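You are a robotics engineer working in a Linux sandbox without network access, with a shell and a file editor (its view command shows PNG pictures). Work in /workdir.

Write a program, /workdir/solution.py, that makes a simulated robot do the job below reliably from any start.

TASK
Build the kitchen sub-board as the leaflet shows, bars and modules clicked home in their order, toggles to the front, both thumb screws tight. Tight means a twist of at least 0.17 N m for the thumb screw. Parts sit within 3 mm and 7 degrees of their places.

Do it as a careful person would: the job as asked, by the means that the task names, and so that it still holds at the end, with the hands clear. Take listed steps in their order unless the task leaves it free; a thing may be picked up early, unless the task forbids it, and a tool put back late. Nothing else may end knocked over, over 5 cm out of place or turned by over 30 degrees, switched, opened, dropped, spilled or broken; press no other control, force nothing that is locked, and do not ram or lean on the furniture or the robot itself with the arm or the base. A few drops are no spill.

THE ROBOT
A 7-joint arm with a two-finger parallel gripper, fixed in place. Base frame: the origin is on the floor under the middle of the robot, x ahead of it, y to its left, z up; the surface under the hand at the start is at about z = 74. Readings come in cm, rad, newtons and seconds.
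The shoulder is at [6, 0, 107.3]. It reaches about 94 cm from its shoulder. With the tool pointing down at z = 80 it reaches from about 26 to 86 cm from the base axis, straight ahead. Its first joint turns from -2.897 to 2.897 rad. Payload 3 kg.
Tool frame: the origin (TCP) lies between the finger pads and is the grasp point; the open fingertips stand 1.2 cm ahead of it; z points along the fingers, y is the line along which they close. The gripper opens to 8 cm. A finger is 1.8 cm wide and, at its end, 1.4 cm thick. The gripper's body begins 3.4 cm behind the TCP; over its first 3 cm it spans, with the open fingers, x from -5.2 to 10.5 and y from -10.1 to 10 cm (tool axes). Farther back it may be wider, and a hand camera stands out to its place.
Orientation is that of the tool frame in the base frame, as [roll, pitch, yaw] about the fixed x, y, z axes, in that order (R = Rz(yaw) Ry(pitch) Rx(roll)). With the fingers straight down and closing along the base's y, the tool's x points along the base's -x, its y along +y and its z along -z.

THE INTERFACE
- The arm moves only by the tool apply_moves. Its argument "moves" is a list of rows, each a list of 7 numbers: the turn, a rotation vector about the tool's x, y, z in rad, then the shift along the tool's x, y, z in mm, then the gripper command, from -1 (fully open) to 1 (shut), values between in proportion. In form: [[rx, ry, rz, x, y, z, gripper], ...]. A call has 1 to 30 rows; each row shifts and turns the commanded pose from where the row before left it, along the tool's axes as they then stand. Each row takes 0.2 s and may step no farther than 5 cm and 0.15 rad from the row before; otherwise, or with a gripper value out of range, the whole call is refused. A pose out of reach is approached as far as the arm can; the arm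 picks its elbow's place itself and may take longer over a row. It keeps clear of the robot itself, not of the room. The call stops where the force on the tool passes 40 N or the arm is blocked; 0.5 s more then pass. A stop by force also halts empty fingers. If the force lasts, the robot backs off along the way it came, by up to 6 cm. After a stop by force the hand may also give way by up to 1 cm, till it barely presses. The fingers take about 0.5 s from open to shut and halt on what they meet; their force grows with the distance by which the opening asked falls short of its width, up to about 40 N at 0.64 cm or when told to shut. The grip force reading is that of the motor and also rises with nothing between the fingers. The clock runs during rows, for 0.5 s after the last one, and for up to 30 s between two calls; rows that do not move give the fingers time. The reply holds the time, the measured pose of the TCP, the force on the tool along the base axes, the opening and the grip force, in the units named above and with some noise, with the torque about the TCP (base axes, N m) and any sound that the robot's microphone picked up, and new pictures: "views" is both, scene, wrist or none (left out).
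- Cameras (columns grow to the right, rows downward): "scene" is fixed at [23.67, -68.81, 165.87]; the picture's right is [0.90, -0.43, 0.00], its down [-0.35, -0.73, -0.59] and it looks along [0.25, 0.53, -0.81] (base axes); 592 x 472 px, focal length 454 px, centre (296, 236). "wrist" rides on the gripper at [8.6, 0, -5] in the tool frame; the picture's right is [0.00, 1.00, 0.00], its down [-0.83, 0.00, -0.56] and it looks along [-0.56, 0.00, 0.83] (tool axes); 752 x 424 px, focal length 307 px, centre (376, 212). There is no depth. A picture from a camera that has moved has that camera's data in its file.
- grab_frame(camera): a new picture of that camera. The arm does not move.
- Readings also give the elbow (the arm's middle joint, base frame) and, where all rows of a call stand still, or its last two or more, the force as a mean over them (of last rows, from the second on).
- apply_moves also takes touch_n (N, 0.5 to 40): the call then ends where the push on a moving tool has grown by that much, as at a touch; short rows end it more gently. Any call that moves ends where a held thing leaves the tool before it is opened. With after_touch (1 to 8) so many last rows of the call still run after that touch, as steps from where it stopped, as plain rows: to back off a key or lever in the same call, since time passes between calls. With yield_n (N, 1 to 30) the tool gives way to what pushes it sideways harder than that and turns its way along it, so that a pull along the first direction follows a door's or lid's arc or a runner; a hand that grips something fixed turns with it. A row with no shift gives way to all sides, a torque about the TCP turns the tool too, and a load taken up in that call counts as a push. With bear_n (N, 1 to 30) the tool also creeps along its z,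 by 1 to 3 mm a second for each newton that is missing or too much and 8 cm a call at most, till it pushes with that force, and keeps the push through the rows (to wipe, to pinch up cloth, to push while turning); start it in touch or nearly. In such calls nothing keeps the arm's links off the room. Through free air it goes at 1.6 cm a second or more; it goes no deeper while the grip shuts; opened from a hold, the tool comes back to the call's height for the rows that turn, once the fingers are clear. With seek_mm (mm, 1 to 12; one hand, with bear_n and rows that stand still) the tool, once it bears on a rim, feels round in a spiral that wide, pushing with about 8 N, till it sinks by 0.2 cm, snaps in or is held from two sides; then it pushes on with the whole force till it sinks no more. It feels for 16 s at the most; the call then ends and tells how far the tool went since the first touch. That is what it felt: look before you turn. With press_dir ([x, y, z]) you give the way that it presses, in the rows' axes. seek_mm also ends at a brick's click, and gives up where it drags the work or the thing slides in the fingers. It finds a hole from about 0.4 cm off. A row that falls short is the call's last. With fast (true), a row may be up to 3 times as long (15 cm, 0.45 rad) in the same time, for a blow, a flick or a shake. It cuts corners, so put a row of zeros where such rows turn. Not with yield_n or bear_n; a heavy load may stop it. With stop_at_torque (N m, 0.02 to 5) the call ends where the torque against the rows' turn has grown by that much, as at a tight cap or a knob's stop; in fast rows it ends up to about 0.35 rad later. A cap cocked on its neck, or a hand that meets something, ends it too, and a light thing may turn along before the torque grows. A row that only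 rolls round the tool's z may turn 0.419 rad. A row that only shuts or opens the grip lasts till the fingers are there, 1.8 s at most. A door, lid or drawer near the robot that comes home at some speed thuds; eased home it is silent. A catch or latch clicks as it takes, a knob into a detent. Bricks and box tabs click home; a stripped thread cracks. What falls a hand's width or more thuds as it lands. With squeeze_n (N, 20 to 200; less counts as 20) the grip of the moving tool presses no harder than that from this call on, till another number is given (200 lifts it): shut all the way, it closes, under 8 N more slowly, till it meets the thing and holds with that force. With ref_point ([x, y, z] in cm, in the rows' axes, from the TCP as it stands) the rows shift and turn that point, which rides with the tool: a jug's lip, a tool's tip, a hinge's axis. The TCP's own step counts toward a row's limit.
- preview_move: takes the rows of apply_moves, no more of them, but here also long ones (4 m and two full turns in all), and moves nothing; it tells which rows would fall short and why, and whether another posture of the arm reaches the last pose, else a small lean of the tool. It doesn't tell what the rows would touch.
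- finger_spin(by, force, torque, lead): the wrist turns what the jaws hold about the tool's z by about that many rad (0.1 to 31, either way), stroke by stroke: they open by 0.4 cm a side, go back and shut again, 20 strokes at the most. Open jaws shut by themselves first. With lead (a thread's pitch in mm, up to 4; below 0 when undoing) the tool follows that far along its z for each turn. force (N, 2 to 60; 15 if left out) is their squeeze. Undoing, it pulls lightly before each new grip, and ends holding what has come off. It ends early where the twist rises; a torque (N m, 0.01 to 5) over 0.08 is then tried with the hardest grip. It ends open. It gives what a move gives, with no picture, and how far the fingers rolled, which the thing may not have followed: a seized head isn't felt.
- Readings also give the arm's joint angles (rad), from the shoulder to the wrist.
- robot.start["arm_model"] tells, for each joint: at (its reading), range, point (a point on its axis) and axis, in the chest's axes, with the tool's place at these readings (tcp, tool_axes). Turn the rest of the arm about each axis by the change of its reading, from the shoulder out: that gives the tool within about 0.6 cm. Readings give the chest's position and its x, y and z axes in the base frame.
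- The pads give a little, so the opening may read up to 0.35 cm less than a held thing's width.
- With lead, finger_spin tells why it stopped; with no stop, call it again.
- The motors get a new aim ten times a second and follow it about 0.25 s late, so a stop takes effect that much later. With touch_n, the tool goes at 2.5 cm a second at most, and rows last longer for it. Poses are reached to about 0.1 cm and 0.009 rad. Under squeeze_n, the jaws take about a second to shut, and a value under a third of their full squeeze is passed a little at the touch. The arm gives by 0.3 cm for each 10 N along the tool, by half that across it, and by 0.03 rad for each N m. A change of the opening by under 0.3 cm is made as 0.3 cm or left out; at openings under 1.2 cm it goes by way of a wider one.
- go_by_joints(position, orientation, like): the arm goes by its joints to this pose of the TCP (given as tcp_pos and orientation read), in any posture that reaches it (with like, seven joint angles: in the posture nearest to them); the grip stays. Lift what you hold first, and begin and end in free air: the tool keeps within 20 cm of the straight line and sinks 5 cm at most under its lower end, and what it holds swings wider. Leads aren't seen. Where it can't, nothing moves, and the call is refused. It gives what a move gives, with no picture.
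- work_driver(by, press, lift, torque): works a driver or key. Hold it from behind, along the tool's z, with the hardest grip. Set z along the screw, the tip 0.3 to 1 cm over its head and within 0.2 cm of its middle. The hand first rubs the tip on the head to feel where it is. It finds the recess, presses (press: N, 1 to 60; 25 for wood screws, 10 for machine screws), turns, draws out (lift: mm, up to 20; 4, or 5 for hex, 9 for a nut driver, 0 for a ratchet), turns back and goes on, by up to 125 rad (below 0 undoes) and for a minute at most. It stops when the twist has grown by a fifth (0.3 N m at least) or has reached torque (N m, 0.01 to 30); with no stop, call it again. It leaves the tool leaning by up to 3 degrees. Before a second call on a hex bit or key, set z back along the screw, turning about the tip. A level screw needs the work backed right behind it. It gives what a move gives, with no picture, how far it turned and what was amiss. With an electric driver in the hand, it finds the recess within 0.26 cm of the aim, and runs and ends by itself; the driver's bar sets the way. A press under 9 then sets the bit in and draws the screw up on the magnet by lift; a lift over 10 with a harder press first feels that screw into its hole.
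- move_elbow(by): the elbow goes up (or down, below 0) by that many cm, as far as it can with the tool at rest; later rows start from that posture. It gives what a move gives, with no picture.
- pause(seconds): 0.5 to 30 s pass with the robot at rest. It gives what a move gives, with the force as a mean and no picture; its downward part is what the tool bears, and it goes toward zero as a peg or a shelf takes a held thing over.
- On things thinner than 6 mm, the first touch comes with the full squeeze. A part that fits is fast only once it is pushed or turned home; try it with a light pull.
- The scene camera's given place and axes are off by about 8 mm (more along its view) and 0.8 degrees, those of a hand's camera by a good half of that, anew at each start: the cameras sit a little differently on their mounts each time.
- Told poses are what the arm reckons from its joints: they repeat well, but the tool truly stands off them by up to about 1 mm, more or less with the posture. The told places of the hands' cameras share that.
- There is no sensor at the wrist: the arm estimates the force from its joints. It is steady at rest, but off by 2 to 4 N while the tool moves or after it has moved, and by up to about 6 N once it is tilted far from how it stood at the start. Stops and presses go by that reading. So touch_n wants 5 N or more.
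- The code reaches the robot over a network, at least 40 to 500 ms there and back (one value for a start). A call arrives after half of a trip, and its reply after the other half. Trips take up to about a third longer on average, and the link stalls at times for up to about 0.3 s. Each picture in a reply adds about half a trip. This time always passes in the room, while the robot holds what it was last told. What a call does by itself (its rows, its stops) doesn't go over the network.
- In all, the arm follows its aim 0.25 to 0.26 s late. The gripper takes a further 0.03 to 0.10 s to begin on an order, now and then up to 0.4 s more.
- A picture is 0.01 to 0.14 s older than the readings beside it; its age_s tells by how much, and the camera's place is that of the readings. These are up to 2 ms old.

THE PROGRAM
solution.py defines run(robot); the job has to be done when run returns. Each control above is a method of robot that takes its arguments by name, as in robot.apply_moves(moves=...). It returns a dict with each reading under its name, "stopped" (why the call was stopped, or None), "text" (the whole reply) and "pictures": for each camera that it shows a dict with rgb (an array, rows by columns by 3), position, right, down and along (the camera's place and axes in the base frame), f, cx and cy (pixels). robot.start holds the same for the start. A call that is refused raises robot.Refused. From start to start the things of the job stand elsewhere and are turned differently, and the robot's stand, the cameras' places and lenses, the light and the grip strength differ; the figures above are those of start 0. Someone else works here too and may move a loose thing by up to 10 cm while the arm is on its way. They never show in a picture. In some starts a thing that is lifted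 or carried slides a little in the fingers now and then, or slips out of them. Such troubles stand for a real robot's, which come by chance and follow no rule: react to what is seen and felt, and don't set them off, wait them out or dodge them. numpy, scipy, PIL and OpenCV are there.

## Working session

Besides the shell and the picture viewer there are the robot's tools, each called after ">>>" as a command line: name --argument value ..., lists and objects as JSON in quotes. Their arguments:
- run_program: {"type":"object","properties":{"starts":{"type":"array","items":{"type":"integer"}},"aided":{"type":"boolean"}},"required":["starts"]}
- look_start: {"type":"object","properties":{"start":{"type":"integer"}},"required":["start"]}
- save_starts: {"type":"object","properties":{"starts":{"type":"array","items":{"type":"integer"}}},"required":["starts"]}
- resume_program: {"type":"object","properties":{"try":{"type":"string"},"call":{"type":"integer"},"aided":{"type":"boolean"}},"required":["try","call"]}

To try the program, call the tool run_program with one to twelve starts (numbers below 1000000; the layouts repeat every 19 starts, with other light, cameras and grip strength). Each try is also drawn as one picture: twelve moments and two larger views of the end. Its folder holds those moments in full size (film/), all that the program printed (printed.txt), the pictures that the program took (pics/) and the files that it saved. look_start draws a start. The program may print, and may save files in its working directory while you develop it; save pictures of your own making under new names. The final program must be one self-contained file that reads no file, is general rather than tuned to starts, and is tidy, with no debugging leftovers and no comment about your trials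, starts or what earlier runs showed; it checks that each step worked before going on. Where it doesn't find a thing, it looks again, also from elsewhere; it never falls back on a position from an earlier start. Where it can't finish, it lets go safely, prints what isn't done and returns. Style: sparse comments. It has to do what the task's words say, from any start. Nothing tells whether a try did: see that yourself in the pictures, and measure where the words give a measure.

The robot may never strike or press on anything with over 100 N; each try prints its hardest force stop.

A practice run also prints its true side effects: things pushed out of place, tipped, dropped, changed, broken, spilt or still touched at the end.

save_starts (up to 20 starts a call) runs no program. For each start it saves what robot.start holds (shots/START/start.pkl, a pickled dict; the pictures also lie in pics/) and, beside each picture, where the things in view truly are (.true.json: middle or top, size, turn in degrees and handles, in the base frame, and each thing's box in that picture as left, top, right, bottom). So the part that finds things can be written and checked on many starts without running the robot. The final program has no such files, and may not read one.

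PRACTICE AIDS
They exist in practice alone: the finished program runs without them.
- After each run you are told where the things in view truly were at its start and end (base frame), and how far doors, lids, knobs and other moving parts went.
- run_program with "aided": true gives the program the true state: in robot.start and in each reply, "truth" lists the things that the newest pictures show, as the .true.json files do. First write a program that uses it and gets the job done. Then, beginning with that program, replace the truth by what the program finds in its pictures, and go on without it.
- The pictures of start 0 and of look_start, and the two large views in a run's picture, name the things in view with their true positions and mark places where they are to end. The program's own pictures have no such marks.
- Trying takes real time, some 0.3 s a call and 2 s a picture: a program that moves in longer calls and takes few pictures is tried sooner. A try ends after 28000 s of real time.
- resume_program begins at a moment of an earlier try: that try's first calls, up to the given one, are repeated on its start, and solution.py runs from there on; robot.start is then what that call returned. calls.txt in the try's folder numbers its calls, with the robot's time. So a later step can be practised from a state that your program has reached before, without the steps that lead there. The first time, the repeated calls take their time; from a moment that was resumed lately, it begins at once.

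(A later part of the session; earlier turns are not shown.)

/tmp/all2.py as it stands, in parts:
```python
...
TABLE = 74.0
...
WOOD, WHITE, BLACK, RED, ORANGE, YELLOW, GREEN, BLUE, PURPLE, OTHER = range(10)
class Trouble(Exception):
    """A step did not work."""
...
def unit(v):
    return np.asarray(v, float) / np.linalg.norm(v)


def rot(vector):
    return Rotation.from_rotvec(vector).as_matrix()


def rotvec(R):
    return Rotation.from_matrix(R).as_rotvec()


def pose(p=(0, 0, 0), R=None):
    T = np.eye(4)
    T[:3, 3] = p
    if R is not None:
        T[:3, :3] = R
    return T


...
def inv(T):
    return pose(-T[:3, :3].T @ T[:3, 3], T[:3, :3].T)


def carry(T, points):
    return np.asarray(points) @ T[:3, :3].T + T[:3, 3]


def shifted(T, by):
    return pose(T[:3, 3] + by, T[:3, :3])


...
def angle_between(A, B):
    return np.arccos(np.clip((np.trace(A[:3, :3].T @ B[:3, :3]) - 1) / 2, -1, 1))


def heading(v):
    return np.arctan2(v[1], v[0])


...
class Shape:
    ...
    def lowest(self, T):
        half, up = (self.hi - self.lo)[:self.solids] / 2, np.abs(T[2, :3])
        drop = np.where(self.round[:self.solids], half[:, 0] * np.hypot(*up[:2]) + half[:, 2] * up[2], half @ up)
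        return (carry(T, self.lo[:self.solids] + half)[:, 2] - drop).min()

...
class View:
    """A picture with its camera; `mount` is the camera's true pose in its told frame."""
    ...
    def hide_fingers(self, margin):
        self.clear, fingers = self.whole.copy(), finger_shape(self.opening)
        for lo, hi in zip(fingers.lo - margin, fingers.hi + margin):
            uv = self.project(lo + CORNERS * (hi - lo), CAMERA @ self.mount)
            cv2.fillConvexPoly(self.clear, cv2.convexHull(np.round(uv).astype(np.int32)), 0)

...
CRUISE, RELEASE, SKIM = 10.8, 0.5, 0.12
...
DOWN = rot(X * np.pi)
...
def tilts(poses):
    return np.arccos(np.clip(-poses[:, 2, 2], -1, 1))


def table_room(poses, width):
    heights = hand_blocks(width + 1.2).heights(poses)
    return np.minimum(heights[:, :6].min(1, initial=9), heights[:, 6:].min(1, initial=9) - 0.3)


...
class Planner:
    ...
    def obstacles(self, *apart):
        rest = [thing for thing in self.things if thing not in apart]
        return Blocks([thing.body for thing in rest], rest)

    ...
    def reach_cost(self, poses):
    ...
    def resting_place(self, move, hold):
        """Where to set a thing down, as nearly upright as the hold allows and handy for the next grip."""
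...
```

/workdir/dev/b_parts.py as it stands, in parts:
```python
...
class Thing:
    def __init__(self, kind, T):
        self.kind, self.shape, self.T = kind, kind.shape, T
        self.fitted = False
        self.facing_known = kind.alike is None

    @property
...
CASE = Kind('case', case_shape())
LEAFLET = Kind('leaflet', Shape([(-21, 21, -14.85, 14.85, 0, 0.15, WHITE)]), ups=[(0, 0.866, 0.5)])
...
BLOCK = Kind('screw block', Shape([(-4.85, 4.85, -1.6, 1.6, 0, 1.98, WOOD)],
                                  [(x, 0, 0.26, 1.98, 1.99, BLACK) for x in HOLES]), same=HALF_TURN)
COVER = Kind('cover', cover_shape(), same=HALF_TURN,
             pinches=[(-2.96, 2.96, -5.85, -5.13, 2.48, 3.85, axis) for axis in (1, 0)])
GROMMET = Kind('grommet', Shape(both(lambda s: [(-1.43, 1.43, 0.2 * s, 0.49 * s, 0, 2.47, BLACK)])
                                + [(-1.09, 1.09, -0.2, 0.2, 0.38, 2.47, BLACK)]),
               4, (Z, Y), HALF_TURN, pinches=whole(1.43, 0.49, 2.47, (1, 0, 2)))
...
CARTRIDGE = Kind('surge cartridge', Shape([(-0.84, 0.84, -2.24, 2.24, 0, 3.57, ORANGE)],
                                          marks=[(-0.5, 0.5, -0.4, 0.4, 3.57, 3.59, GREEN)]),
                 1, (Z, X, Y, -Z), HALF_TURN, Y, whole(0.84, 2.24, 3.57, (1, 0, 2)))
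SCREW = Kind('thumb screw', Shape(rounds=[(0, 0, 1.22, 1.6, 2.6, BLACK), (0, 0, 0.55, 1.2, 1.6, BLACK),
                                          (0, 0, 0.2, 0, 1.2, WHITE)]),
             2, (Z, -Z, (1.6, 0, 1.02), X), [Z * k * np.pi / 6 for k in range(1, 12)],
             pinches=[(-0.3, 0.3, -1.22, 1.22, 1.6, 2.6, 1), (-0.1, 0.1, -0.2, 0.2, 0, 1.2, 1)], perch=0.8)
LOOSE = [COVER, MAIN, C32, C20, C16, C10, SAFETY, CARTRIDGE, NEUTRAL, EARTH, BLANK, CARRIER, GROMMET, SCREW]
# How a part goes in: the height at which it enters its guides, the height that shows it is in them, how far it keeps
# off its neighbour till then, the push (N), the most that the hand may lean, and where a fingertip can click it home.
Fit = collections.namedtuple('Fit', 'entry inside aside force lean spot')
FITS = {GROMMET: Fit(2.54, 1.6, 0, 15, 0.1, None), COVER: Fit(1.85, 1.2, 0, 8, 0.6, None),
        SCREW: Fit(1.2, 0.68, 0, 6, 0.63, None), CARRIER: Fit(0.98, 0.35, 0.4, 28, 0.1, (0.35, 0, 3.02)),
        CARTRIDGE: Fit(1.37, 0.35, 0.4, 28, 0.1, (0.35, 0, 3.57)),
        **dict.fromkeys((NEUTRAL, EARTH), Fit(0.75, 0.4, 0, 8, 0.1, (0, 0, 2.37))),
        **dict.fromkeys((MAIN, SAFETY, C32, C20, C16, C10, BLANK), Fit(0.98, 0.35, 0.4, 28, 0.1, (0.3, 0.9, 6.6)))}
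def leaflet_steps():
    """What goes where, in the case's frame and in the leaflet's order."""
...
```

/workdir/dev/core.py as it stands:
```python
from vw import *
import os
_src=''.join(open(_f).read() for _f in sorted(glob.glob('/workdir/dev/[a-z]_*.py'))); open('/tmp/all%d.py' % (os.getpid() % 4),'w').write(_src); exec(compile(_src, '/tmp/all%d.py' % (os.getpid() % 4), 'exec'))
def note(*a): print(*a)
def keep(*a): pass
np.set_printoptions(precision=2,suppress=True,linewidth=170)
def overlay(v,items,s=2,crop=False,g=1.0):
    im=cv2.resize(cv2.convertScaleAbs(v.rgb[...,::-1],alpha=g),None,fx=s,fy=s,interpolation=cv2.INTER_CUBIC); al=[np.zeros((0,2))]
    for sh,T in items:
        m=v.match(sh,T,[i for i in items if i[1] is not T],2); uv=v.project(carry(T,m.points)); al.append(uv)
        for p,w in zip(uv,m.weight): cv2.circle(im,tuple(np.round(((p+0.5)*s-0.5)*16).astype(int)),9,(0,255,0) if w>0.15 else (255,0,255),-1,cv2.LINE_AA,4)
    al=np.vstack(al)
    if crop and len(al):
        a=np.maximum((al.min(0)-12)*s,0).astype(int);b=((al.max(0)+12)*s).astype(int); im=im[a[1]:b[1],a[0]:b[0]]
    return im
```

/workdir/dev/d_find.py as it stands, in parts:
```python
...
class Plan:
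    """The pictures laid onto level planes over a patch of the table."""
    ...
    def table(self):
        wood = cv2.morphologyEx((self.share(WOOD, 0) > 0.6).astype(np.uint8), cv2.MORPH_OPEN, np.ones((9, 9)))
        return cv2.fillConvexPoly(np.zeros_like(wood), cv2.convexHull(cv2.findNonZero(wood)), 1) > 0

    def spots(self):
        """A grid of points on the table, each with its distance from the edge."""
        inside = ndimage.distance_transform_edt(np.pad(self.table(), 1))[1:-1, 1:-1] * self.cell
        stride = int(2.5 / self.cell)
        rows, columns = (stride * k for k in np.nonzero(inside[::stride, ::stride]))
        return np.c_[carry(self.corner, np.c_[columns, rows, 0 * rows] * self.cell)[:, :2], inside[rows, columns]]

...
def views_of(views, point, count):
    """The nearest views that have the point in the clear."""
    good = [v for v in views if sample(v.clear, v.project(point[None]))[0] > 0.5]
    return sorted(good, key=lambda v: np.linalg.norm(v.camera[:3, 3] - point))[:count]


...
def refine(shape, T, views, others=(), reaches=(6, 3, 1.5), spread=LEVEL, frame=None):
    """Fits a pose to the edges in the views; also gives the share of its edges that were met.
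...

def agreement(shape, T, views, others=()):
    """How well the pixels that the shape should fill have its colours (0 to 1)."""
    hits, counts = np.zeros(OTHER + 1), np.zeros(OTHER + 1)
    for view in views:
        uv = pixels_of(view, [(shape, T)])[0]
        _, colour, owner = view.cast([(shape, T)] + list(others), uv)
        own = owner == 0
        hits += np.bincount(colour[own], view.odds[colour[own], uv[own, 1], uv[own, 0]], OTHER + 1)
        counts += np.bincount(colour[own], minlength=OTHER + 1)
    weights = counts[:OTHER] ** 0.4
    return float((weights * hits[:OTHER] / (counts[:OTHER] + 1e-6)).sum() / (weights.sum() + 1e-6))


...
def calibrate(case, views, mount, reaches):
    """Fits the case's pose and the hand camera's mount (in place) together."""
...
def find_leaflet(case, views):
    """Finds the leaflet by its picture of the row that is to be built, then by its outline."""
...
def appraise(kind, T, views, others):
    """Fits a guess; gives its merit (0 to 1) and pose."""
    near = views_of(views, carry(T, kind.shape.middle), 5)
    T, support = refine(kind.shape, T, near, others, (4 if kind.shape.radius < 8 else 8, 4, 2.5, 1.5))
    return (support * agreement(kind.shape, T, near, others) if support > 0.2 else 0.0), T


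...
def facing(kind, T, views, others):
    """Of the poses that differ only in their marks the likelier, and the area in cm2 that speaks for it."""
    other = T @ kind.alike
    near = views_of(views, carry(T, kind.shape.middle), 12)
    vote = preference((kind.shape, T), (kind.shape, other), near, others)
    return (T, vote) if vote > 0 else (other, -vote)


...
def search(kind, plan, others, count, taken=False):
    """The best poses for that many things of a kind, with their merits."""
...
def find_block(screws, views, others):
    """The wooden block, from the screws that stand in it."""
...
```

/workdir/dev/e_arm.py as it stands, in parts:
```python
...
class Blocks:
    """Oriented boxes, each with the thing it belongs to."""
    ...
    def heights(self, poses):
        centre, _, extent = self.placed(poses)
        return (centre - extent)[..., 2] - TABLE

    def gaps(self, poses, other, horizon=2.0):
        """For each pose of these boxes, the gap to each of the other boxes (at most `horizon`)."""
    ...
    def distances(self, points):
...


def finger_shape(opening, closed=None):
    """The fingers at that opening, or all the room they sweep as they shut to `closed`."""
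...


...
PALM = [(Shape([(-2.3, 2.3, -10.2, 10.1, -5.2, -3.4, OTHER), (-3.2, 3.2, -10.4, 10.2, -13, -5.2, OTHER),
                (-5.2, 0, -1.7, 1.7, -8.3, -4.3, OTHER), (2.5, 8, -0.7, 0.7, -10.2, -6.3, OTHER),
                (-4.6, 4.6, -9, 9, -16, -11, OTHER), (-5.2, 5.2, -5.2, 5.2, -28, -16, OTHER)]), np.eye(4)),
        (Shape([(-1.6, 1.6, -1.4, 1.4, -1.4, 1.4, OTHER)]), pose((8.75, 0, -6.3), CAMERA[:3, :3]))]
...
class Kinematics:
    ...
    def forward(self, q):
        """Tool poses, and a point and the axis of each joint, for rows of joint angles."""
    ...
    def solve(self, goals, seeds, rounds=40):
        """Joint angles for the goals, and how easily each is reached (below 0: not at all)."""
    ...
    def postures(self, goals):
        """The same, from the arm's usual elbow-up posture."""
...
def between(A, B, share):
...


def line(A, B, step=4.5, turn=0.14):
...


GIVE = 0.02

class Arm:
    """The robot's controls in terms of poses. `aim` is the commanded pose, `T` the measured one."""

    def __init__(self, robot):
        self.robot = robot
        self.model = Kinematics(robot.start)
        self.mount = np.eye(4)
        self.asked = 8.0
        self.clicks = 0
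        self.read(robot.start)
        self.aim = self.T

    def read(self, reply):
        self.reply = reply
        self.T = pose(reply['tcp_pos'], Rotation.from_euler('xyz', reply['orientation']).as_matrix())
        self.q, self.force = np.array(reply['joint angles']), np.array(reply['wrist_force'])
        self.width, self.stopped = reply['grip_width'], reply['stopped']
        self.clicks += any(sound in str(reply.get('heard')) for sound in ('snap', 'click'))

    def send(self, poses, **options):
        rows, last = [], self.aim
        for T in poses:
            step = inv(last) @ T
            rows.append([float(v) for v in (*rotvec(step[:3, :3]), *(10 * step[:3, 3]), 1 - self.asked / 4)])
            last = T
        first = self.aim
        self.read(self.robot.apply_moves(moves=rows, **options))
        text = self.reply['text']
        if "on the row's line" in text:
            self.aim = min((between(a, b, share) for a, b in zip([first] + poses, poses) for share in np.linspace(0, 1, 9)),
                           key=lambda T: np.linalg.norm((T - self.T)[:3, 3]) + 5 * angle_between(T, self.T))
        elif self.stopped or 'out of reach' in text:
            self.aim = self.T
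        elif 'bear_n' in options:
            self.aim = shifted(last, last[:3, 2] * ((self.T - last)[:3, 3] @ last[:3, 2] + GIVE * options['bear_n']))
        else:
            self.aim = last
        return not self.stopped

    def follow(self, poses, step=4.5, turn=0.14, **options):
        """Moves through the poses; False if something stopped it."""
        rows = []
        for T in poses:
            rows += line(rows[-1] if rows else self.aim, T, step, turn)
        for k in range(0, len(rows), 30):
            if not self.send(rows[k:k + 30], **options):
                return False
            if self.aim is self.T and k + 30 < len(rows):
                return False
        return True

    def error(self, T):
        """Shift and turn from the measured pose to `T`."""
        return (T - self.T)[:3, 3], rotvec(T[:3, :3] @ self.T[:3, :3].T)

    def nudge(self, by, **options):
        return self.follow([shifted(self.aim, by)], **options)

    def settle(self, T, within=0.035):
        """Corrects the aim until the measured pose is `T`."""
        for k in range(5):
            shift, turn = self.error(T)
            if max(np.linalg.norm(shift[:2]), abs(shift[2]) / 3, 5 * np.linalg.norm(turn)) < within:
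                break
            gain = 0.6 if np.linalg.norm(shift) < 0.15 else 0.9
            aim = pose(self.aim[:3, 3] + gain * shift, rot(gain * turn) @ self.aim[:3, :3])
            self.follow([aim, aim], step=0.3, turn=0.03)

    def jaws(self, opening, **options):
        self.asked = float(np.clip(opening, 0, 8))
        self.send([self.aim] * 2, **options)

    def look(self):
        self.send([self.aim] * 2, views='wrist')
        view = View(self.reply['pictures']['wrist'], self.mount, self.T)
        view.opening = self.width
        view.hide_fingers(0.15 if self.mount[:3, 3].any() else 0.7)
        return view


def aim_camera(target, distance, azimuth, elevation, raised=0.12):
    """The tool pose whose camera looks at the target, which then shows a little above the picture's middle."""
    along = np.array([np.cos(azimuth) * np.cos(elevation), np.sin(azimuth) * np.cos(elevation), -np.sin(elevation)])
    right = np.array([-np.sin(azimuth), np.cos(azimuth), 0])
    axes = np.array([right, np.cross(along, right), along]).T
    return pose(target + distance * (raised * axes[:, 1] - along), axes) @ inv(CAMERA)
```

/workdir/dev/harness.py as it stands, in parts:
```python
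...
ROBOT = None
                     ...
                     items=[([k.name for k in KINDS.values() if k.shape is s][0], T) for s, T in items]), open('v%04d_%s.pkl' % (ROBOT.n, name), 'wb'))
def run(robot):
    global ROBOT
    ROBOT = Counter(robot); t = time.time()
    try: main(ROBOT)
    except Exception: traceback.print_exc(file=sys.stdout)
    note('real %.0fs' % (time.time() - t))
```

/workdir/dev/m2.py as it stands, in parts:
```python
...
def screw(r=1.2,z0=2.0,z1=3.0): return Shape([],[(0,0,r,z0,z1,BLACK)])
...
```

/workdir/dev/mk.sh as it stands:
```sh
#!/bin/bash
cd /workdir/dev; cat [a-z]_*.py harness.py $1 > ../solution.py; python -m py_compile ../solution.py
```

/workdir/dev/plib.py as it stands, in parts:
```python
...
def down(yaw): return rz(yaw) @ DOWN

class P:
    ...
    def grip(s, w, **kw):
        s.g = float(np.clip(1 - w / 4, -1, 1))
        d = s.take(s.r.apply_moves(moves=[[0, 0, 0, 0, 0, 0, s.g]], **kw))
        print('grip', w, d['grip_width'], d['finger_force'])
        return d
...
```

```bash
cd /workdir/dev; python - <<'E'
s = open('e_arm.py').read()
old = s[s.index('class Arm:'):s.index('def aim_camera(')]
new = '''class Arm:
    """The robot's controls in terms of poses. `aim` is the commanded pose, `T` the measured one.
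    While it holds something, the opening stays over `least`."""

    def __init__(self, robot):
        self.robot = robot
        self.model = Kinematics(robot.start)
        self.mount = np.eye(4)
        self.asked, self.least, self.clicks = 8.0, 0.0, 0
        self.read(robot.start)
        self.aim = self.T

    def read(self, reply):
        self.reply = reply
        self.T = pose(reply['tcp_pos'], Rotation.from_euler('xyz', reply['orientation']).as_matrix())
        self.q, self.force = np.array(reply['joint angles']), np.array(reply['wrist_force'])
        self.width, self.stopped = reply['grip_width'], reply['stopped'] or ''
        self.clicks += any(sound in str(reply.get('heard')) for sound in ('snap', 'click'))
        if reply.get('heard'): note('heard', reply['heard'])  # dev

    def send(self, poses, **options):
        rows, last = [], self.aim
        for T in poses:
            step = inv(last) @ T
            rows.append([float(v) for v in (*rotvec(step[:3, :3]), *(10 * step[:3, 3]), 1 - self.asked / 4)])
            last = T
        first = self.aim
        self.read(self.robot.apply_moves(moves=rows, **options))
        text = self.reply['text']
        if "on the row's line" in text:
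            self.aim = min((between(a, b, share) for a, b in zip([first] + poses, poses) for share in np.linspace(0, 1, 9)),
                           key=lambda T: np.linalg.norm((T - self.T)[:3, 3]) + 5 * angle_between(T, self.T))
        elif self.stopped or 'out of reach' in text:
            self.aim = self.T
        elif 'bear_n' in options:
            self.aim = shifted(last, Z * ((self.T - last)[2, 3] - GIVE * options['bear_n']))
        else:
            self.aim = last
        if self.least and (self.width < self.least or 'left the tool' in text):
            self.least = 0.0
            raise Trouble('it slipped out of the fingers')
        return not self.stopped and 'out of reach' not in text

    def follow(self, poses, step=4.5, turn=0.14, **options):
        """Moves through the poses; False if something stopped it."""
        rows = []
        for T in poses:
            rows += line(rows[-1] if rows else self.aim, T, step, turn)
        return all(self.send(rows[k:k + 30], **options) for k in range(0, len(rows), 30))

    def error(self, T):
        """Shift and turn from the measured pose to `T`."""
        return (T - self.T)[:3, 3], rotvec(T[:3, :3] @ self.T[:3, :3].T)

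    def nudge(self, by, **options):
        return self.follow([shifted(self.aim, by)], **options)

    def settle(self, T, within=0.035):
        """Corrects the aim until the measured pose is `T`."""
        for _ in range(5):
            shift, turn = self.error(T)
            if max(np.linalg.norm(shift[:2]), abs(shift[2]) / 3, 5 * np.linalg.norm(turn)) < within:
                break
            gain = 0.6 if np.linalg.norm(shift) < 0.15 else 0.9 if np.linalg.norm(shift) < 0.6 else 1
            aim = pose(self.aim[:3, 3] + gain * shift, rot(gain * turn) @ self.aim[:3, :3])
            if not self.follow([aim, aim], step=0.3, turn=0.03, touch_n=15):
                break

    def bear(self, force, rows=8, **options):
        """Pushes straight down."""
        self.send([self.aim] * rows, bear_n=force, press_dir=[float(v) for v in -self.aim[2, :3]], **options)

    def jaws(self, opening, **options):
        self.asked = float(np.clip(opening, 0, 8))
        self.send([self.aim] * 2, **options)

    def spin(self, **options):
        self.least = 0.0
        self.read(self.robot.finger_spin(**options))
        self.aim, self.asked = self.T, self.width
        return self.reply.get('fingers rolled', 0.0)

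    def look(self):
        self.send([self.aim] * 2, views='wrist')
        view = View(self.reply['pictures']['wrist'], self.mount, self.T)
        view.opening = self.width
        view.hide_fingers(0.15 if self.mount[:3, 3].any() else 0.7)
        return view


'''
open('e_arm.py', 'w').write(s.replace(old, new))

s = open('b_parts.py').read()
s = s.replace("""    def __init__(self, kind, T):
        self.kind, self.shape, self.T = kind, kind.shape, T
        self.fitted = False
        self.facing_known = kind.alike is None
""", """    \"\"\"Something in the room; `merit` tells how well the pictures showed it when it was found.\"\"\"

    def __init__(self, kind, T, merit=0.0):
        self.kind, self.shape, self.T, self.merit = kind, kind.shape, T, merit
        self.fitted = False
        self.facing_known = kind.alike is None
""")
s = s.replace("pinches=[(-2.96, 2.96, -5.85, -5.13, 2.48, 3.85, axis) for axis in (1, 0)])", "pinches=[(-2.96, 2.96, -5.85, -5.13, 2.48, 3.85, 1)])")
open('b_parts.py', 'w').write(s)
E
cat > g_job.py <<'E'


# ---------------------------------------------------------------- knowing the bench

# Where the camera looks in the case's frame (x, y), from which side and how steeply (degrees), and from how far.
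HIGH_VIEWS = [(0, 3, 90, 75), (20, 0, 90, 75), (38, 0, 90, 75), (27, 0, 160, 60), (0, 5, 160, 55), (-24, 5, 160, 55),
              (-44, 5, 160, 62), (-42, 2, 90, 75), (-22, 2, 90, 75), (-38, 5, 30, 80), (-24, 5, 20, 58),
              (0, 5, 20, 55), (27, 0, 20, 62), (-26, -5, -70, 65)]
CLOSE_VIEWS = [(0, -1, 90, 60, 22), (-3, -3, 170, 55, 24), (0, -3, 90, 85, 26), (3, -3, 10, 55, 24), (0, -2, 90, 42, 30)]


class Bench:
    """The arm, what is known of the things around it, and the ways to get about and look."""

    def __init__(self, robot):
        self.arm = Arm(robot)
        self.things = []
        self.planner = Planner(self.arm.model, self.things)
        self.case = self.held = self.hold = None

    def scene(self, *apart):
        return [thing.body for thing in self.things if thing not in apart]

    def loose(self, *kinds):
        return [thing for thing in self.things if thing.kind in (kinds or LOOSE) and not thing.fitted]

    def missing(self, kind):
        return kind.count - sum(thing.kind is kind for thing in self.things)

    def move_case(self, T):
        change = T @ inv(self.case.T)
        for thing in self.things:
            if thing.fitted:
                thing.T = change @ thing.T

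    # ------------------------------------------------------------ getting about

    def load(self):
        """The hand and what it holds."""
        bodies = [(finger_shape(max(self.arm.width, self.arm.asked)), np.eye(4))] + PALM
        return Blocks(bodies + ([(self.held.shape, self.hold)] if self.held else []))

    def raised(self, T, height=CRUISE):
        return shifted(T, Z * max(0.0, height - self.load().heights(T).min()))

    def route(self, stops, height):
        """Poses that lead by the joints from over here to over the last stop; None if that way is not free."""
        model = self.arm.model
        here, stops = self.raised(self.arm.aim, height), [self.raised(T, height) for T in stops]
        q, ease = model.postures(stops)
        if ease.min() < 0.03:
            return None
        q = np.vstack([model.solve([here], [self.arm.q])[0], q])
        q = np.vstack([np.linspace(a, b, int(np.abs(b - a).max() / 0.08) + 2)[1:] for a, b in zip(q, q[1:])])
        path = [here] + [self.raised(T, height) for T in model.forward(q)[0][:-1]] + stops[-1:]
        room = self.load().gaps(path, self.planner.obstacles(self.held), 2).min(1)
        tall = Blocks([thing.body for thing in self.things if thing.kind in (LEAFLET, CASE)])
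        limbs = tall.distances(model.limbs(q).reshape(-1, 3)).reshape(len(q), -1).min(1)
        free = room.min() > min(1.2, max(room[[0, -1]].min() - 0.2, 0.1)) and limbs.min() > min(8, limbs[0] - 0.5)
        return path if free else None

    def way(self, goal):
        middle = between(self.arm.aim, goal, 0.5)
        inward = unit((self.arm.model.shoulder - middle[:3, 3]) * (1, 1, 0))
        routes = (self.route([shifted(middle, via * inward)] * (via > 0) + [goal], height)
                  for height, via in itertools.product((CRUISE, 14, 18, 23, 29), (0, 8, 16)))
        return next((path for path in routes if path), None)

    def travel(self, goal):
        """Goes up, across and down to a pose."""
        arm, path = self.arm, self.way(goal)
        if not path:
            raise Trouble('there is no free way')
        for leg in (path[:1], path[1:], [goal]):
            if any(np.abs(T - arm.aim).max() > 0.01 for T in leg) and not arm.follow(leg) and arm.stopped:
                raise Trouble('the arm was stopped on its way')
        if np.linalg.norm(arm.error(goal)[0]) > 1.5 or angle_between(goal, arm.T) > 0.1:
            raise Trouble('the arm fell short')

    # ------------------------------------------------------------ looking round

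    def within_reach(self, T):
        for _ in range(12):
            if self.arm.model.postures(T)[1][0] > 0.12:
                return T
            outward = (T[:3, 3] - self.arm.model.shoulder) * (1, 1, 0)
            T = shifted(T, unit(outward) * (2 if np.linalg.norm(outward) < 50 else -2))
        return None

    def glance(self, point, azimuth, elevation, distance, height=CRUISE + 1):
        """A list of the picture of a point from that side, taken from farther off if need be; empty if there is no room."""
        for extra in (0, 6, 14):
            T = self.within_reach(self.raised(aim_camera(point, distance + extra, azimuth, elevation), height))
            if T is not None and self.load().gaps(T, self.planner.obstacles(), 3).min() > 2.5 and self.way(T):
                self.travel(T)
                return [self.arm.look()]
        return []

    def tour(self, stations):
        views = []
        for x, y, side, steep, *distance in stations:
            side, steep = heading(self.case.T[:, 0]) + np.radians(side), np.radians(steep)
            if distance:
                views += self.glance(carry(self.case.T, (x, y, 2)), side, steep, distance[0])
            else:
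                views += self.glance(carry(self.case.T, (x, y, 0)), side, steep, 38 / np.sin(steep), 30.3)
        return views

    def circle(self, point):
        """Pictures of a spot from all round."""
        outward, views = heading(point - self.arm.model.shoulder), []
        for side, steep in ((-125, 62), (-65, 56), (0, 62), (0, 84), (65, 56), (125, 62)):
            views += self.glance(point, outward + np.radians(side), np.radians(steep), 28)
        return views

    def find_case(self):
        arm = self.arm
        arm.follow([self.raised(arm.aim, 32)])
        views = [View(arm.robot.start['pictures']['scene'], np.eye(4))]
        for azimuth in (0, 0.8, -0.8, 1.6, -1.6, None):
            guesses = Plan(views, pose((35, 10, TABLE)), (70, 85), 0.4).guesses(CASE, np.eye(4), 1)
            if guesses:
                self.case = Thing(CASE, refine(CASE.shape, guesses[0][1], views[-1:], reaches=(5, 3, 2))[0])
                self.case.fitted = True
                return self.things.append(self.case)
            if azimuth is not None:
                arm.follow([aim_camera(rot(Z * azimuth) @ (58, 0, TABLE), 50, azimuth, 1.1)])
                views.append(arm.look())
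        raise Trouble('the case is not in sight')

    def survey(self):
        """Finds the case, the leaflet and the parts, and the hand camera's true place on the way."""
        arm = self.arm
        self.find_case()
        case, high = self.case, self.tour(HIGH_VIEWS)
        far = views_of(high, case.T[:3, 3], 5)
        guesses = Plan(far, case.T, (22, 18), 0.3).guesses(CASE, np.eye(4), 1)
        case.T = calibrate(guesses[0][1] if guesses else case.T, far, arm.mount, (10, 7, 4, 2))[0]
        leaflet, support = find_leaflet(case.T, high)
        if support < 0.4:
            raise Trouble('the leaflet is not in sight')
        self.things.append(Thing(LEAFLET, leaflet))
        close = self.tour(CLOSE_VIEWS)
        case.T, support = calibrate(case.T, far + close, arm.mount, (5, 3, 1.5, 1.5))
        note('case', support, case.T[:3, 3], arm.mount[:3, 3], len(high), len(close))  # dev
        if support < 0.45:
            raise Trouble('the case could not be measured')
        for view in high + close:
            view.hide_fingers(0.15)
        plan = self.whole_plan(high + close)
        self.planner.spots = plan.spots()
        self.look_for(plan)
        perched = [t.T for t in self.loose(SCREW) if t.shape.lowest(t.T) > TABLE + 0.4]
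        block = find_block(perched, plan.views, self.scene())[0]
        if block is not None:
            self.things.append(Thing(BLOCK, block))
        note('found', len(self.things), np.array([t.merit for t in self.things]))  # dev

    def whole_plan(self, views):
        return Plan(views, self.case.T @ pose((-5, 3, 0)), (70, 36), 0.2)

    def look_for(self, plan):
        """Looks for the missing parts on the table."""
        off = ~ndimage.binary_dilation(plan.table(), iterations=8)
        for kind in filter(self.missing, LOOSE):
            for merit, T in search(kind, plan, self.scene(), self.missing(kind), off):
                self.add(kind, T, merit, plan.views)

    def add(self, kind, T, merit, views):
        if kind.alike is not None:
            T = facing(kind, T, views, self.scene())[0]
        self.things.append(Thing(kind, T, merit))
        if len(views) < 10: note('add', kind.name, merit, self.things[-1].middle, T[2, :3])  # dev

    def take_stock(self, point):
        """Checks the things around a point and finds those that are missing, there or anywhere."""
        for wide in (False, True):
            views = self.tour(HIGH_VIEWS) if wide else self.circle(point)
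            stock_dump(self, views, point)  # dev
            for thing in self.loose():
                if wide or np.linalg.norm(thing.middle - point) < 18:
                    merit, T = appraise(thing.kind, thing.T, views, self.scene(thing))
                    if merit > max(0.28, 0.75 * thing.merit):
                        thing.T = T
                    else:
                        note('doubt', thing.kind.name, merit, thing.merit)  # dev
                        self.things.remove(thing)
            self.look_for(self.whole_plan(views) if wide else Plan(views, pose((*point[:2], TABLE)), (26, 26), 0.2))
            if not any(map(self.missing, LOOSE)):
                break
E
cat > h_work.py <<'E'


# ---------------------------------------------------------------- the work

TWIST = 0.28


class Job(Bench):
    def __init__(self, robot):
        super().__init__(robot)
        self.move = self.spot = None

    # ------------------------------------------------------------ taking and setting down

    def relook(self, thing, views, rise=1e-5):
        """Fits a thing anew where it is thought to be."""
        others = self.scene(thing)
        T, support = refine(thing.shape, thing.T, views, others, (6, 3, 2, 1.5), (1, 1, rise, 1e-6, 1e-6, 0.3))
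        merit = support * agreement(thing.shape, T, views, others)
        note('  relook %.2f/%.2f' % (merit, thing.merit), 10 * (T - thing.T)[:3, 3], np.degrees(angle_between(T, thing.T)))  # dev
        if merit < max(0.2, 0.5 * thing.merit):
            keep('lost', views[-1], [thing.body])  # dev
            thing.merit = np.inf
            raise Trouble('the %s is not where it was' % thing.kind.name)
        thing.T = T

    def check_neighbours(self, thing, view):
        for other in self.loose():
            if other is not thing and np.linalg.norm(other.middle - thing.middle) < 12 + other.shape.radius:
                if agreement(other.shape, other.T, [view], self.scene(other), unseen=1.0) < 0.3:
                    keep('neighbour', view, [other.body])  # dev
                    self.spot = other.middle
                    raise Trouble('the %s has been moved' % other.kind.name)

    def learn_facing(self, thing):
        """Looks at the two sides of a thing of which only one bears a mark."""
        mark = thing.T[:3, 2 if thing.kind is CARTRIDGE else 1] * (1 if thing.kind is CARTRIDGE else -1)
        outward = heading(thing.middle - self.arm.model.shoulder)
        sides = [heading(-mark), heading(mark)] if abs(mark[2]) < 0.8 else [outward, outward + 1]
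        views = []
        for side in sides:
            views += self.glance(thing.middle, side, 0.85 if abs(mark[2]) < 0.8 else 1.2, 21)
            if views:
                self.relook(thing, views)
                thing.T, vote = facing(thing.kind, thing.T, views, self.scene(thing))
                note('  facing', vote, thing.T[:3, 1:3].T.ravel())  # dev
                keep('facing', views[-1], [thing.body])  # dev
                thing.facing_known = vote > 0.2
                if thing.facing_known:
                    break

    def lower(self, goal, slack=0.3):
        """Goes straight down to a pose, feeling for anything in the way."""
        arm = self.arm
        above = shifted(goal, Z * (arm.T - goal)[2, 3])
        arm.settle(above, 0.1)
        arm.nudge((goal - above)[:3, 3], step=0.5, touch_n=8)
        if (arm.T - goal)[2, 3] > slack:
            note('  blocked', arm.T[:3, 3] - goal[:3, 3], arm.force, arm.stopped[:60])  # dev
            raise Trouble('something is in the way')

    def rise(self):
        self.arm.follow([self.raised(self.arm.aim)], step=1.5, touch_n=15)

    def take(self, move):
        arm, thing = self.arm, move.thing
        thing.T, self.spot, self.move = move.source, thing.middle, move
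        arm.asked = 8
        self.travel(self.raised(thing.T @ move.grip))
        views = [arm.look()]
        self.relook(thing, views)
        self.check_neighbours(thing, views[0])
        arm.asked = move.opening
        arm.follow([self.raised(thing.T @ move.grip)])
        self.lower(thing.T @ move.grip)
        views.append(arm.look())
        self.relook(thing, views, 0.1)
        keep('grasp', views[-1], [thing.body])  # dev
        grasp = thing.T @ move.grip
        arm.settle(shifted(grasp, Z * max(0, SKIM - table_room(grasp, move.width)[0])), 0.08)
        if move.rough:
            arm.jaws(0, squeeze_n=20)
            move.width = arm.width
        arm.jaws(move.width - 0.5, squeeze_n=200)
        off = inv(arm.T) @ thing.T @ move.grip
        note('  width', arm.width, arm.reply['finger_force'], 'off', 10 * off[:3, 3], np.degrees(rotvec(off[:3, :3])))  # dev
        if abs(arm.width - move.width) > 0.3 or arm.width < 0.25:
            arm.jaws(move.opening)
            thing.merit = np.inf
            raise Trouble('the fingers missed the %s' % thing.kind.name)
        self.held, self.hold = thing, pose(off[:3, 3] * (1, 0, 1), rot(rotvec(off[:3, :3]) * Y)) @ inv(move.grip)
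        arm.least = max(arm.width - 0.38, 0.12)
        if not arm.nudge(Z * 2, step=1, touch_n=20):
            raise Trouble('the %s is caught' % thing.kind.name)

    def in_hand(self):
        """Measures how the thing sits between the fingers, where it may have slid; gives the picture."""
        arm, thing = self.arm, self.held
        view, others = arm.look(), self.scene(thing)
        tipping = 0.02 if thing.kind is COVER else 0.004

        def fit(x=0.0, z=0.0, turn=0.0):
            start = arm.T @ pose((x, 0, z), rot(Y * turn)) @ self.hold
            T, support = refine(thing.shape, start, [view], others, (8, 4, 2, 1.5), (0.2, 0.03, 0.1, tipping, 0.08, 0.004), arm.T)
            return support * agreement(thing.shape, T, [view], others), T

        merit, T = fit()
        first = merit  # dev
        for slide in itertools.product((-0.5, 0, 0.5), (0, 0.5, 1), (-0.2, 0, 0.2)) if merit < 0.45 else ():
            merit, T = max((merit, T), fit(*slide), key=lambda f: f[0] + 0.04 * (f[1] is T))
        change = inv(arm.T) @ T @ inv(self.hold)
        note('  in hand', first, merit, 10 * change[:3, 3], np.degrees(rotvec(change[:3, :3])))  # dev
        keep('hand', view, [(thing.shape, T), self.case.body])  # dev
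        # A grommet shows too little to better the first measure, unless it has slid.
        if merit > 0.2 and (thing.kind is not GROMMET or np.linalg.norm(change[:3, 3]) > 0.17):
            self.hold = inv(arm.T) @ T
        return view

    def release(self, opening):
        arm, thing = self.arm, self.held
        thing.T, self.spot = arm.T @ self.hold, carry(arm.T @ self.hold, thing.shape.middle)
        self.held, arm.least = None, 0.0
        arm.jaws(opening)

    def put_down(self):
        arm, thing, move = self.arm, self.held, self.move
        goal = self.planner.resting_place(move, self.hold)
        if goal is None:
            raise Trouble('there is no room to set the %s down' % thing.kind.name)
        self.travel(self.raised(goal @ inv(self.hold)))
        if not move.rough:
            self.in_hand()
        tool = goal @ inv(self.hold)
        floor = shifted(tool, Z * max(-0.3, SKIM - table_room(tool, move.width)[0] - 0.1))
        arm.follow([self.raised(tool)])
        self.lower(shifted(tool, Z * (1.5 if move.rough else 0.8)), 1.0)
        if not arm.stopped:
            arm.settle(shifted(tool, Z * (arm.T - tool)[2, 3]), 0.06)
            arm.nudge(Z * (floor - arm.T)[2, 3], step=0.12, touch_n=6)
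        note('  down', 10 * (arm.T - tool)[:3, 3], arm.force, bool(arm.stopped), goal[:3, 3])  # dev
        self.release(move.width + 1.2)
        thing.T = shifted(goal, Z * (TABLE - thing.shape.lowest(goal)))
        arm.nudge(Z * 3, step=1)
        if move.rough or thing.kind is SCREW:
            self.things.remove(thing)
            self.take_stock(self.spot)

    # ------------------------------------------------------------ fitting

    def check_case(self, view):
        case = self.case
        others = self.scene(case, self.held) + [(self.held.shape, self.arm.T @ self.hold)]
        T, support = refine(CASE.shape, case.T, [view], others, (3, 2, 1.5), (0.1, 0.1, 0.05, 1e-4, 1e-4, 0.002))
        note('  case', support, 10 * (T - case.T)[:3, 3] @ T[:3, :3])  # dev
        if support > 0.25:
            self.move_case(T)

    def insert(self, place):
        arm, thing, move = self.arm, self.held, self.move
        fit, clicks = FITS[thing.kind], arm.clicks

        def tool(height=0.0, aside=0.0):
            return self.case.T @ shifted(place, (aside, 0, height)) @ inv(self.hold)

        def height():
            return (arm.T - tool())[2, 3]

        def where(what):  # dev
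            note('  ' + what, 10 * (inv(self.case.T @ place) @ arm.T @ self.hold)[:3, 3], 'F', arm.force @ self.case.T[:3, :3], arm.stopped[15:60])  # dev

        self.travel(self.raised(tool(0, fit.aside)))
        self.in_hand()
        arm.follow([self.raised(tool(0, fit.aside))])
        self.lower(tool(fit.entry + 0.45, fit.aside), 0.8)
        for _ in range(3):
            if arm.stopped:
                arm.nudge(Z * max(0.3, fit.entry + 0.45 - height()), step=0.4)
            self.check_case(self.in_hand())
            if self.planner.gaps(tool()[None], move.width, move.width, self.planner.obstacles(thing)).min() < -0.15:
                raise Trouble('the %s has slid in the fingers' % thing.kind.name)
            arm.settle(tool(fit.entry + 0.35))
            where('over')  # dev
            arm.nudge(-Z * (fit.entry + 0.6), step=0.15, touch_n=min(10, fit.force))
            where('touch')  # dev
            if height() > fit.inside:
                arm.bear(min(fit.force, 15), 2, seek_mm=3)
                where('seek')  # dev
            if height() < fit.inside:
                break
            arm.nudge(Z * (fit.entry + 0.6 - height()), step=0.4)
        else:
            raise Trouble('the %s does not go in' % thing.kind.name)
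        if fit.force > 10:
            arm.asked = 0
            arm.bear(fit.force)
            where('press')  # dev
            arm.nudge(Z * GIVE * fit.force)
        self.release(move.width + (1.2 if thing.kind is SCREW else RELEASE))
        self.finish(thing, place, arm.clicks > clicks)

    def finish(self, thing, place, clicked=False):
        """Clicks or screws home a thing that sits in its place, and checks it."""
        thing.T = self.case.T @ place
        self.spot = thing.middle
        if thing.kind is SCREW:
            self.tighten(thing)
        self.rise()
        if FITS[thing.kind].spot and not clicked:
            clicked = self.press(thing)
        view = self.arm.look()
        others = self.scene(thing)
        T, support = refine(thing.shape, thing.T, [view], others, (6, 3, 2, 1.5), (0.05, 0.05, 0.3, 0.02, 0.02, 0.02))
        merit, off = support * agreement(thing.shape, T, [view], others), (inv(thing.T) @ T)[:3, 3]
        note('  after', merit, 10 * off, 'clicked', clicked)  # dev
        keep('after', view, [thing.body, self.case.body])  # dev
        if merit < 0.15 or np.linalg.norm(off) > 0.28 or (FITS[thing.kind].spot and not clicked and off[2] > 0.1):
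            thing.merit = np.inf
            raise Trouble('the %s is not home' % thing.kind.name)
        thing.fitted = True

    def upright_pose(self, point, opening, apart, turns):
        """The handiest pose with the fingers down at a point."""
        poses = np.array([pose(point, rot(Z * turn) @ DOWN) for turn in heading(self.case.T[:, 0]) + turns])
        room = self.planner.gaps(poses, opening, opening, self.planner.obstacles(apart)).min(1)
        cost = self.planner.reach_cost(poses) - 5 * np.minimum(room, 0.4)
        return poses[np.argmin(cost + [0.2 * angle_between(T, self.arm.T) for T in poses])]

    def press(self, thing):
        """Pushes a part with the shut fingertips; tells whether it clicked."""
        arm, clicks = self.arm, self.arm.clicks
        T = self.upright_pose(carry(thing.T, FITS[thing.kind].spot) + 1.2 * Z, 0, thing, np.arange(4) * np.pi / 2)
        arm.asked = 0
        self.travel(self.raised(T))
        self.lower(shifted(T, Z * 0.8), 0.6)
        arm.settle(shifted(T, Z * (arm.T - T)[2, 3]), 0.06)
        arm.nudge(-Z * 1.0, step=0.15, touch_n=8)
        for force in (27, 30):
            if arm.clicks == clicks:
                arm.bear(force)
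                note('  tip', force, 10 * (inv(T) @ arm.T)[:3, 3], arm.force)  # dev
        arm.nudge(Z * 1.5, step=0.5)
        self.rise()
        return arm.clicks > clicks

    def tighten(self, screw):
        arm = self.arm
        point = carry(screw.T, (0, 0, 3.25))
        if tilts(arm.T[None])[0] > 0.04 or np.linalg.norm(arm.T[:3, 3] - point) > 0.35 or arm.width < 3:
            T = self.upright_pose(point, 3.7, screw, np.arange(8) * np.pi / 4)
            if np.linalg.norm(arm.T[:3, 3] - point) < 3:
                self.rise()
            arm.asked = 3.7
            self.travel(self.raised(T))
            self.lower(T)
            arm.settle(T, 0.05)
        for _ in range(8):
            rolled = arm.spin(by=31, force=15, torque=TWIST, lead=0.7)
            note('  spin', rolled, 10 * (arm.T[:3, 3] - point), arm.stopped)  # dev
            if 'nothing' in arm.stopped:
                break
            if arm.stopped:
                rolled = arm.spin(by=2, force=40, torque=TWIST)
                note('  check', rolled, arm.stopped)  # dev
                if 'twist' in arm.stopped and rolled < 0.3:
                    return
        screw.merit = np.inf
        raise Trouble('the screw does not come tight')

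    # ------------------------------------------------------------ the whole job

    def in_case(self, thing):
        return (np.abs(carry(inv(self.case.T), thing.middle)[:2]) < (13.5, 8.3)).all()

    def advance(self, kind, place):
        """Makes one move towards filling a place; True once it is filled."""
        goal = self.case.T @ place
        strays = [thing for thing in self.loose() if self.in_case(thing) and thing.kind is not kind]
        things = strays or sorted(self.loose(kind), key=lambda thing: (
            not self.in_case(thing), thing.T[2, 2] < 0.9, np.linalg.norm(thing.middle - goal[:3, 3])))
        if not things:
            raise Trouble('the %s is not in sight' % kind.name)
        self.spot = things[0].middle
        if not things[0].facing_known:
            self.learn_facing(things[0])
        for thing in [] if strays else things:
            if any(np.linalg.norm((thing.T @ S - goal)[:2, 3]) < 0.2 and angle_between(thing.T @ S, goal) < 0.3
                   and (thing.T - goal)[2, 3] < FITS[kind].inside + 0.1 for S in kind.same):
                self.finish(thing, place)
                return True
        direct = (self.planner.direct(thing, goal) for thing in things if thing.facing_known and not strays)
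        move = next(filter(None, itertools.chain(direct, map(self.planner.aside, things))), None)
        if not move:
            raise Trouble('the %s cannot be taken' % things[0].kind.name)
        note('==', move.thing.kind.name, 'final' if move.final else 'rough' if move.rough else 'aside', move.grip[:3, 3], move.width, np.degrees(tilts(np.array([move.source @ move.grip]))), move.thing.middle, 't=%.0f' % self.arm.reply['time_s'])  # dev
        self.take(move)
        if move.final:
            self.insert(place)
        else:
            self.put_down()
        return move.final

    def recover(self):
        """Frees the hand and finds out how things lie."""
        arm = self.arm
        if self.held and not arm.least:
            self.spot = carry(arm.T @ self.hold, self.held.shape.middle)
            self.things.remove(self.held)
            self.held = None
        self.rise()
        if self.held:
            self.put_down()
        arm.asked = 8
        self.take_stock(np.array([*self.spot[:2], TABLE + 2]))

    def complete(self, kind, place):
        troubles, troubled = 0, False
        for _ in range(20):
            try:
                if troubled:
                    self.recover()
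                troubled = False
                if self.advance(kind, place):
                    return
            except Trouble as trouble:
                note('TROUBLE', trouble, self.arm.T[:3, 3], 't=%.0f' % self.arm.reply['time_s'])  # dev
                troubles, troubled = troubles + 1, True
                if troubles > 6:
                    raise
        raise Trouble('the %s could not be brought upright' % kind.name)
E
python - <<'E'
s = open('/workdir/dev/d_find.py').read()
s = s.replace('''def agreement(shape, T, views, others=()):
    """How well the pixels that the shape should fill have its colours (0 to 1)."""
''', '''def agreement(shape, T, views, others=(), unseen=0.0):
    """How well the pixels that the shape should fill have its colours (0 to 1); `unseen` if there are hardly any."""
''').replace('''    return float((weights * hits[:OTHER] / (counts[:OTHER] + 1e-6)).sum() / (weights.sum() + 1e-6))
''', '''    if counts.sum() < (200 if unseen else 1):
        return unseen
    return float((weights * hits[:OTHER] / (counts[:OTHER] + 1e-6)).sum() / (weights.sum() + 1e-6))
''')
open('/workdir/dev/d_find.py', 'w').write(s)
s = open('/workdir/dev/harness.py').read()
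s = s.replace("def run(robot):", '''def stock_dump(job, views, point):
    pickle.dump(dict(point=point, truth=ROBOT.truth, things=[(t.kind.name, t.T, t.merit, t.fitted) for t in job.things], mount=job.arm.mount,
                     views=[dict(rgb=v.rgb, tool=v.tool, opening=v.opening, f=v.f) for v in views]), open('stock%04d.pkl' % ROBOT.n, 'wb'))
def run(robot):''')
open('/workdir/dev/harness.py', 'w').write(s)
E
cat > x4.py <<'E'
def main(robot):
    job = Job(robot); job.survey()
    for kind, place in leaflet_steps():
        job.complete(kind, place)
    job.arm.follow([job.raised(job.arm.aim, 25)])
    note('DONE t=%.0f' % job.arm.reply['time_s'])
E
./mk.sh x4.py; echo "def stock_dump(*a): pass" >> core.py; OMP_NUM_THREADS=1 python t9.py 12 1
```

```text
12 nebar: y>x 2.4 30/60, x>z 1.4 60/30 | suier: x>x 2.5 15/15, x>z 1.8 45/45 | sudge: x>z 4.5 30/60 | 32ker: z>z 1.7 30/30 | 16ker: z>z 1.7 15/15 | 16ker: z>z 1.7 30/30 | blule: z>z 1.7 15/15 | cover: z>z 2.1R 17/17 | threw: x~>x~ 2.4R 17/17, x~>F 2.4 43/15 21s
1 satch: x>z 4.5 30/60 | suier: x>z 1.8 30/60 | sudge: x>x 4.5 0/0, x>z 4.5 55/35 5s
```

>>> run_program --starts '[0]'

```text
start 0: the program ran to its end; ended at 1807 s after 740 calls; force stops 0; side effects: none; picture: runs/022_start0/film.png
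truly, at the start (base frame, cm): cable grommet middle [42.9, -13.9, 75.2], turned 99.0 degrees; cable grommet middle [36.4, -13.1, 75.2], turned 98.0 degrees; cable grommet middle [41.1, -49.1, 75.2], turned -131.0 degrees; cable grommet middle [33.3, -20.1, 75.2], turned 97.0 degrees; board cover middle [57.9, -42.5, 75.9], turned -99.0 degrees; ten amp breaker middle [61.0, 9.0, 77.7], turned -98.0 degrees; twenty amp breaker middle [59.0, 15.4, 77.7], turned -95.0 degrees; sixteen amp breaker middle [59.8, 20.0, 77.7], turned -93.0 degrees; thirty-two amp breaker middle [69.6, 20.0, 77.7], turned -111.0 degrees; blank module middle [56.2, 29.4, 74.9], turned 93.0 degrees; sixteen amp breaker middle [62.6, 37.8, 77.7], turned -59.0 degrees; twenty amp breaker middle [48.5, 10.2, 77.7], turned -79.0 degrees; main switch module middle [44.7, 15.4, 77.7], turned -87.0 degrees; safety switch module middle [46.1, 22.8, 77.7], turned -89.0 degrees; surge arrester carrier middle [36.9, -2.0, 74.9], turned 95.0 degrees; surge cartridge middle [75.2, 8.2, 74.9], turned -48.0 degrees
truly, at the end (base frame, cm): cable grommet middle [45.4, -4.5, 76.9], turned -90.0 degrees; cable grommet middle [45.4, -15.5, 76.9], turned -90.0 degrees; board cover middle [53.5, -10.0, 80.1], turned -90.0 degrees; ten amp breaker middle [53.5, -18.1, 79.6], turned -90.0 degrees; twenty amp breaker middle [53.5, -14.5, 79.6], turned -90.0 degrees; sixteen amp breaker middle [53.5, -12.7, 79.6], turned -90.0 degrees; thirty-two amp breaker middle [53.5, -9.1, 79.6], turned -90.0 degrees; blank module middle [53.5, -19.9, 79.2], turned -90.0 degrees; sixteen amp breaker middle [53.5, -16.3, 79.6], turned -90.0 degrees; twenty amp breaker middle [53.5, -10.9, 79.6], turned -90.0 degrees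; main switch module middle [53.5, -1.0, 79.6], turned -90.0 degrees; safety switch module middle [53.5, -4.6, 79.6], turned -90.0 degrees; surge cartridge middle [53.5, -7.4, 80.7], turned 90.0 degrees; thumb screw middle [59.7, -22.0, 80.8], turned 17.0 degrees; thumb screw middle [47.3, 2.0, 80.8], turned 179.0 degrees; leaflet middle [83.2, -20.7, 87.3], turned -80.0 degrees
.26] [ 0.08  0.01 -0.07]
658   in hand 0.41 0.41 [ 0.48 -0.07 -0.18] [-0.05  0.2  -0.04]
658   case 0.00 [0. 0. 0.]
659   over [-0.18 -0.26 22.81] F [ 0.2 -0.  -0.1] 
660   touch [-0.25  0.4   0.47] F [ 0.3 -0.3  3.4] 17: the force on the tool changed by as much 
663   after 0.52 [ 0.02 -0.05  0.38] clicked False
663 == thumb screw final [-0.24  0.    3.08] 2.44 [0.04] [34.24 23.05 76.11] t=1332
665   relook 0.72/0.60 [-0.17  0.11 -0.  ] 0.01
669   relook 0.63/0.60 [-0.05 -0.15 -0.28] 0.02
670   width 2.38 23.00 off [-0.75 -0.    0.55] [-0.2   0.08  0.12]
675   in hand 0.34 0.34 [1.22 0.02 0.44] [ 0.    0.94 -0.  ]
678   in hand 0.34 0.34 [-0.   -0.    0.05] [ 0.01 -0.2  -0.  ]
678   case 0.80 [1.   0.27 0.2 ]
680   over [-0.12  0.27 15.34] F [-0.3  0.2  0.9] 
681   touch [-0.22  0.37 13.44] F [-0.5  0.7  1.3] 4: the force on the tool changed by as much a
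682   seek [-2.02 -0.46  5.94] F [-0.6  0.3  2. ] 2: it sank and bears again, or is held from t
687   spin 15.88 [-0.12  0.41 -2.6 ] 
688   spin 15.71 [-0.22  0.31 -5.  ] 
689   spin 6.14 [-0.22  0.51 -5.3 ] the twist at the wrist rose to the torque asked for
690   check 0.04 the twist at the wrist rose to the torque asked for
692   after 0.68 [-0.1  -0.22 -0.12] clicked False
692 == thumb screw final [0.24 0.   3.08] 2.44 [0.04] [36.26 28.27 76.11] t=1558
695   relook 0.50/0.60 [0.18 0.16 0.  ] 0.01
698   relook 0.61/0.60 [ 0.02 -0.11 -0.26] 0.05
699   width 2.38 24.10 off [-0.61  0.14 -0.55] [-0.1   0.04  0.17]
702 heard thud
702 TROUBLE it slipped out of the fingers [46.23 21.3  88.23] t=1577
713 add thumb screw 0.58 [45.   22.51 75.3 ] [-0.  0.  1.]
713 == thumb screw final [-0.24  0.    2.8 ] 2.44 [0.] [45.   22.51 75.3 ] t=1598
715   relook 0.72/0.58 [-0.34 -0.01  0.  ] 0.00
718   relook 0.49/0.58 [ 0.1   0.01 -0.11] 0.01
719   width 2.40 23.50 off [ 0.6   0.2  -0.89] [ 0.02 -0.    0.09]
723   in hand 0.48 0.48 [-0.36 -0.01  0.04] [-0.   -0.12  0.  ]
726   in hand 0.48 0.48 [-0.04 -0.02  0.04] [ 0.   -0.05  0.  ]
726   case 0.83 [-0.11 -1.   -0.08]
731   over [-0.06 -0.69 15.3 ] F [0.1 0.5 1.5] 
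732   touch [-0.46  0.72  5.3 ] F [ 1.1 -0.2  1.5] 9: the force on the tool changed by as much a
734   spin 16.93 [ 0.59  0.56 -1.81] 
735   spin 15.71 [ 0.59  0.56 -3.71] 
736   spin 5.45 [ 0.49  0.66 -4.31] the twist at the wrist rose to the torque asked for
737   check 0.04 the twist at the wrist rose to the torque asked for
739   after 0.70 [-0.12  0.47 -0.3 ] clicked False
740 DONE t=1807
740 real 788s
```

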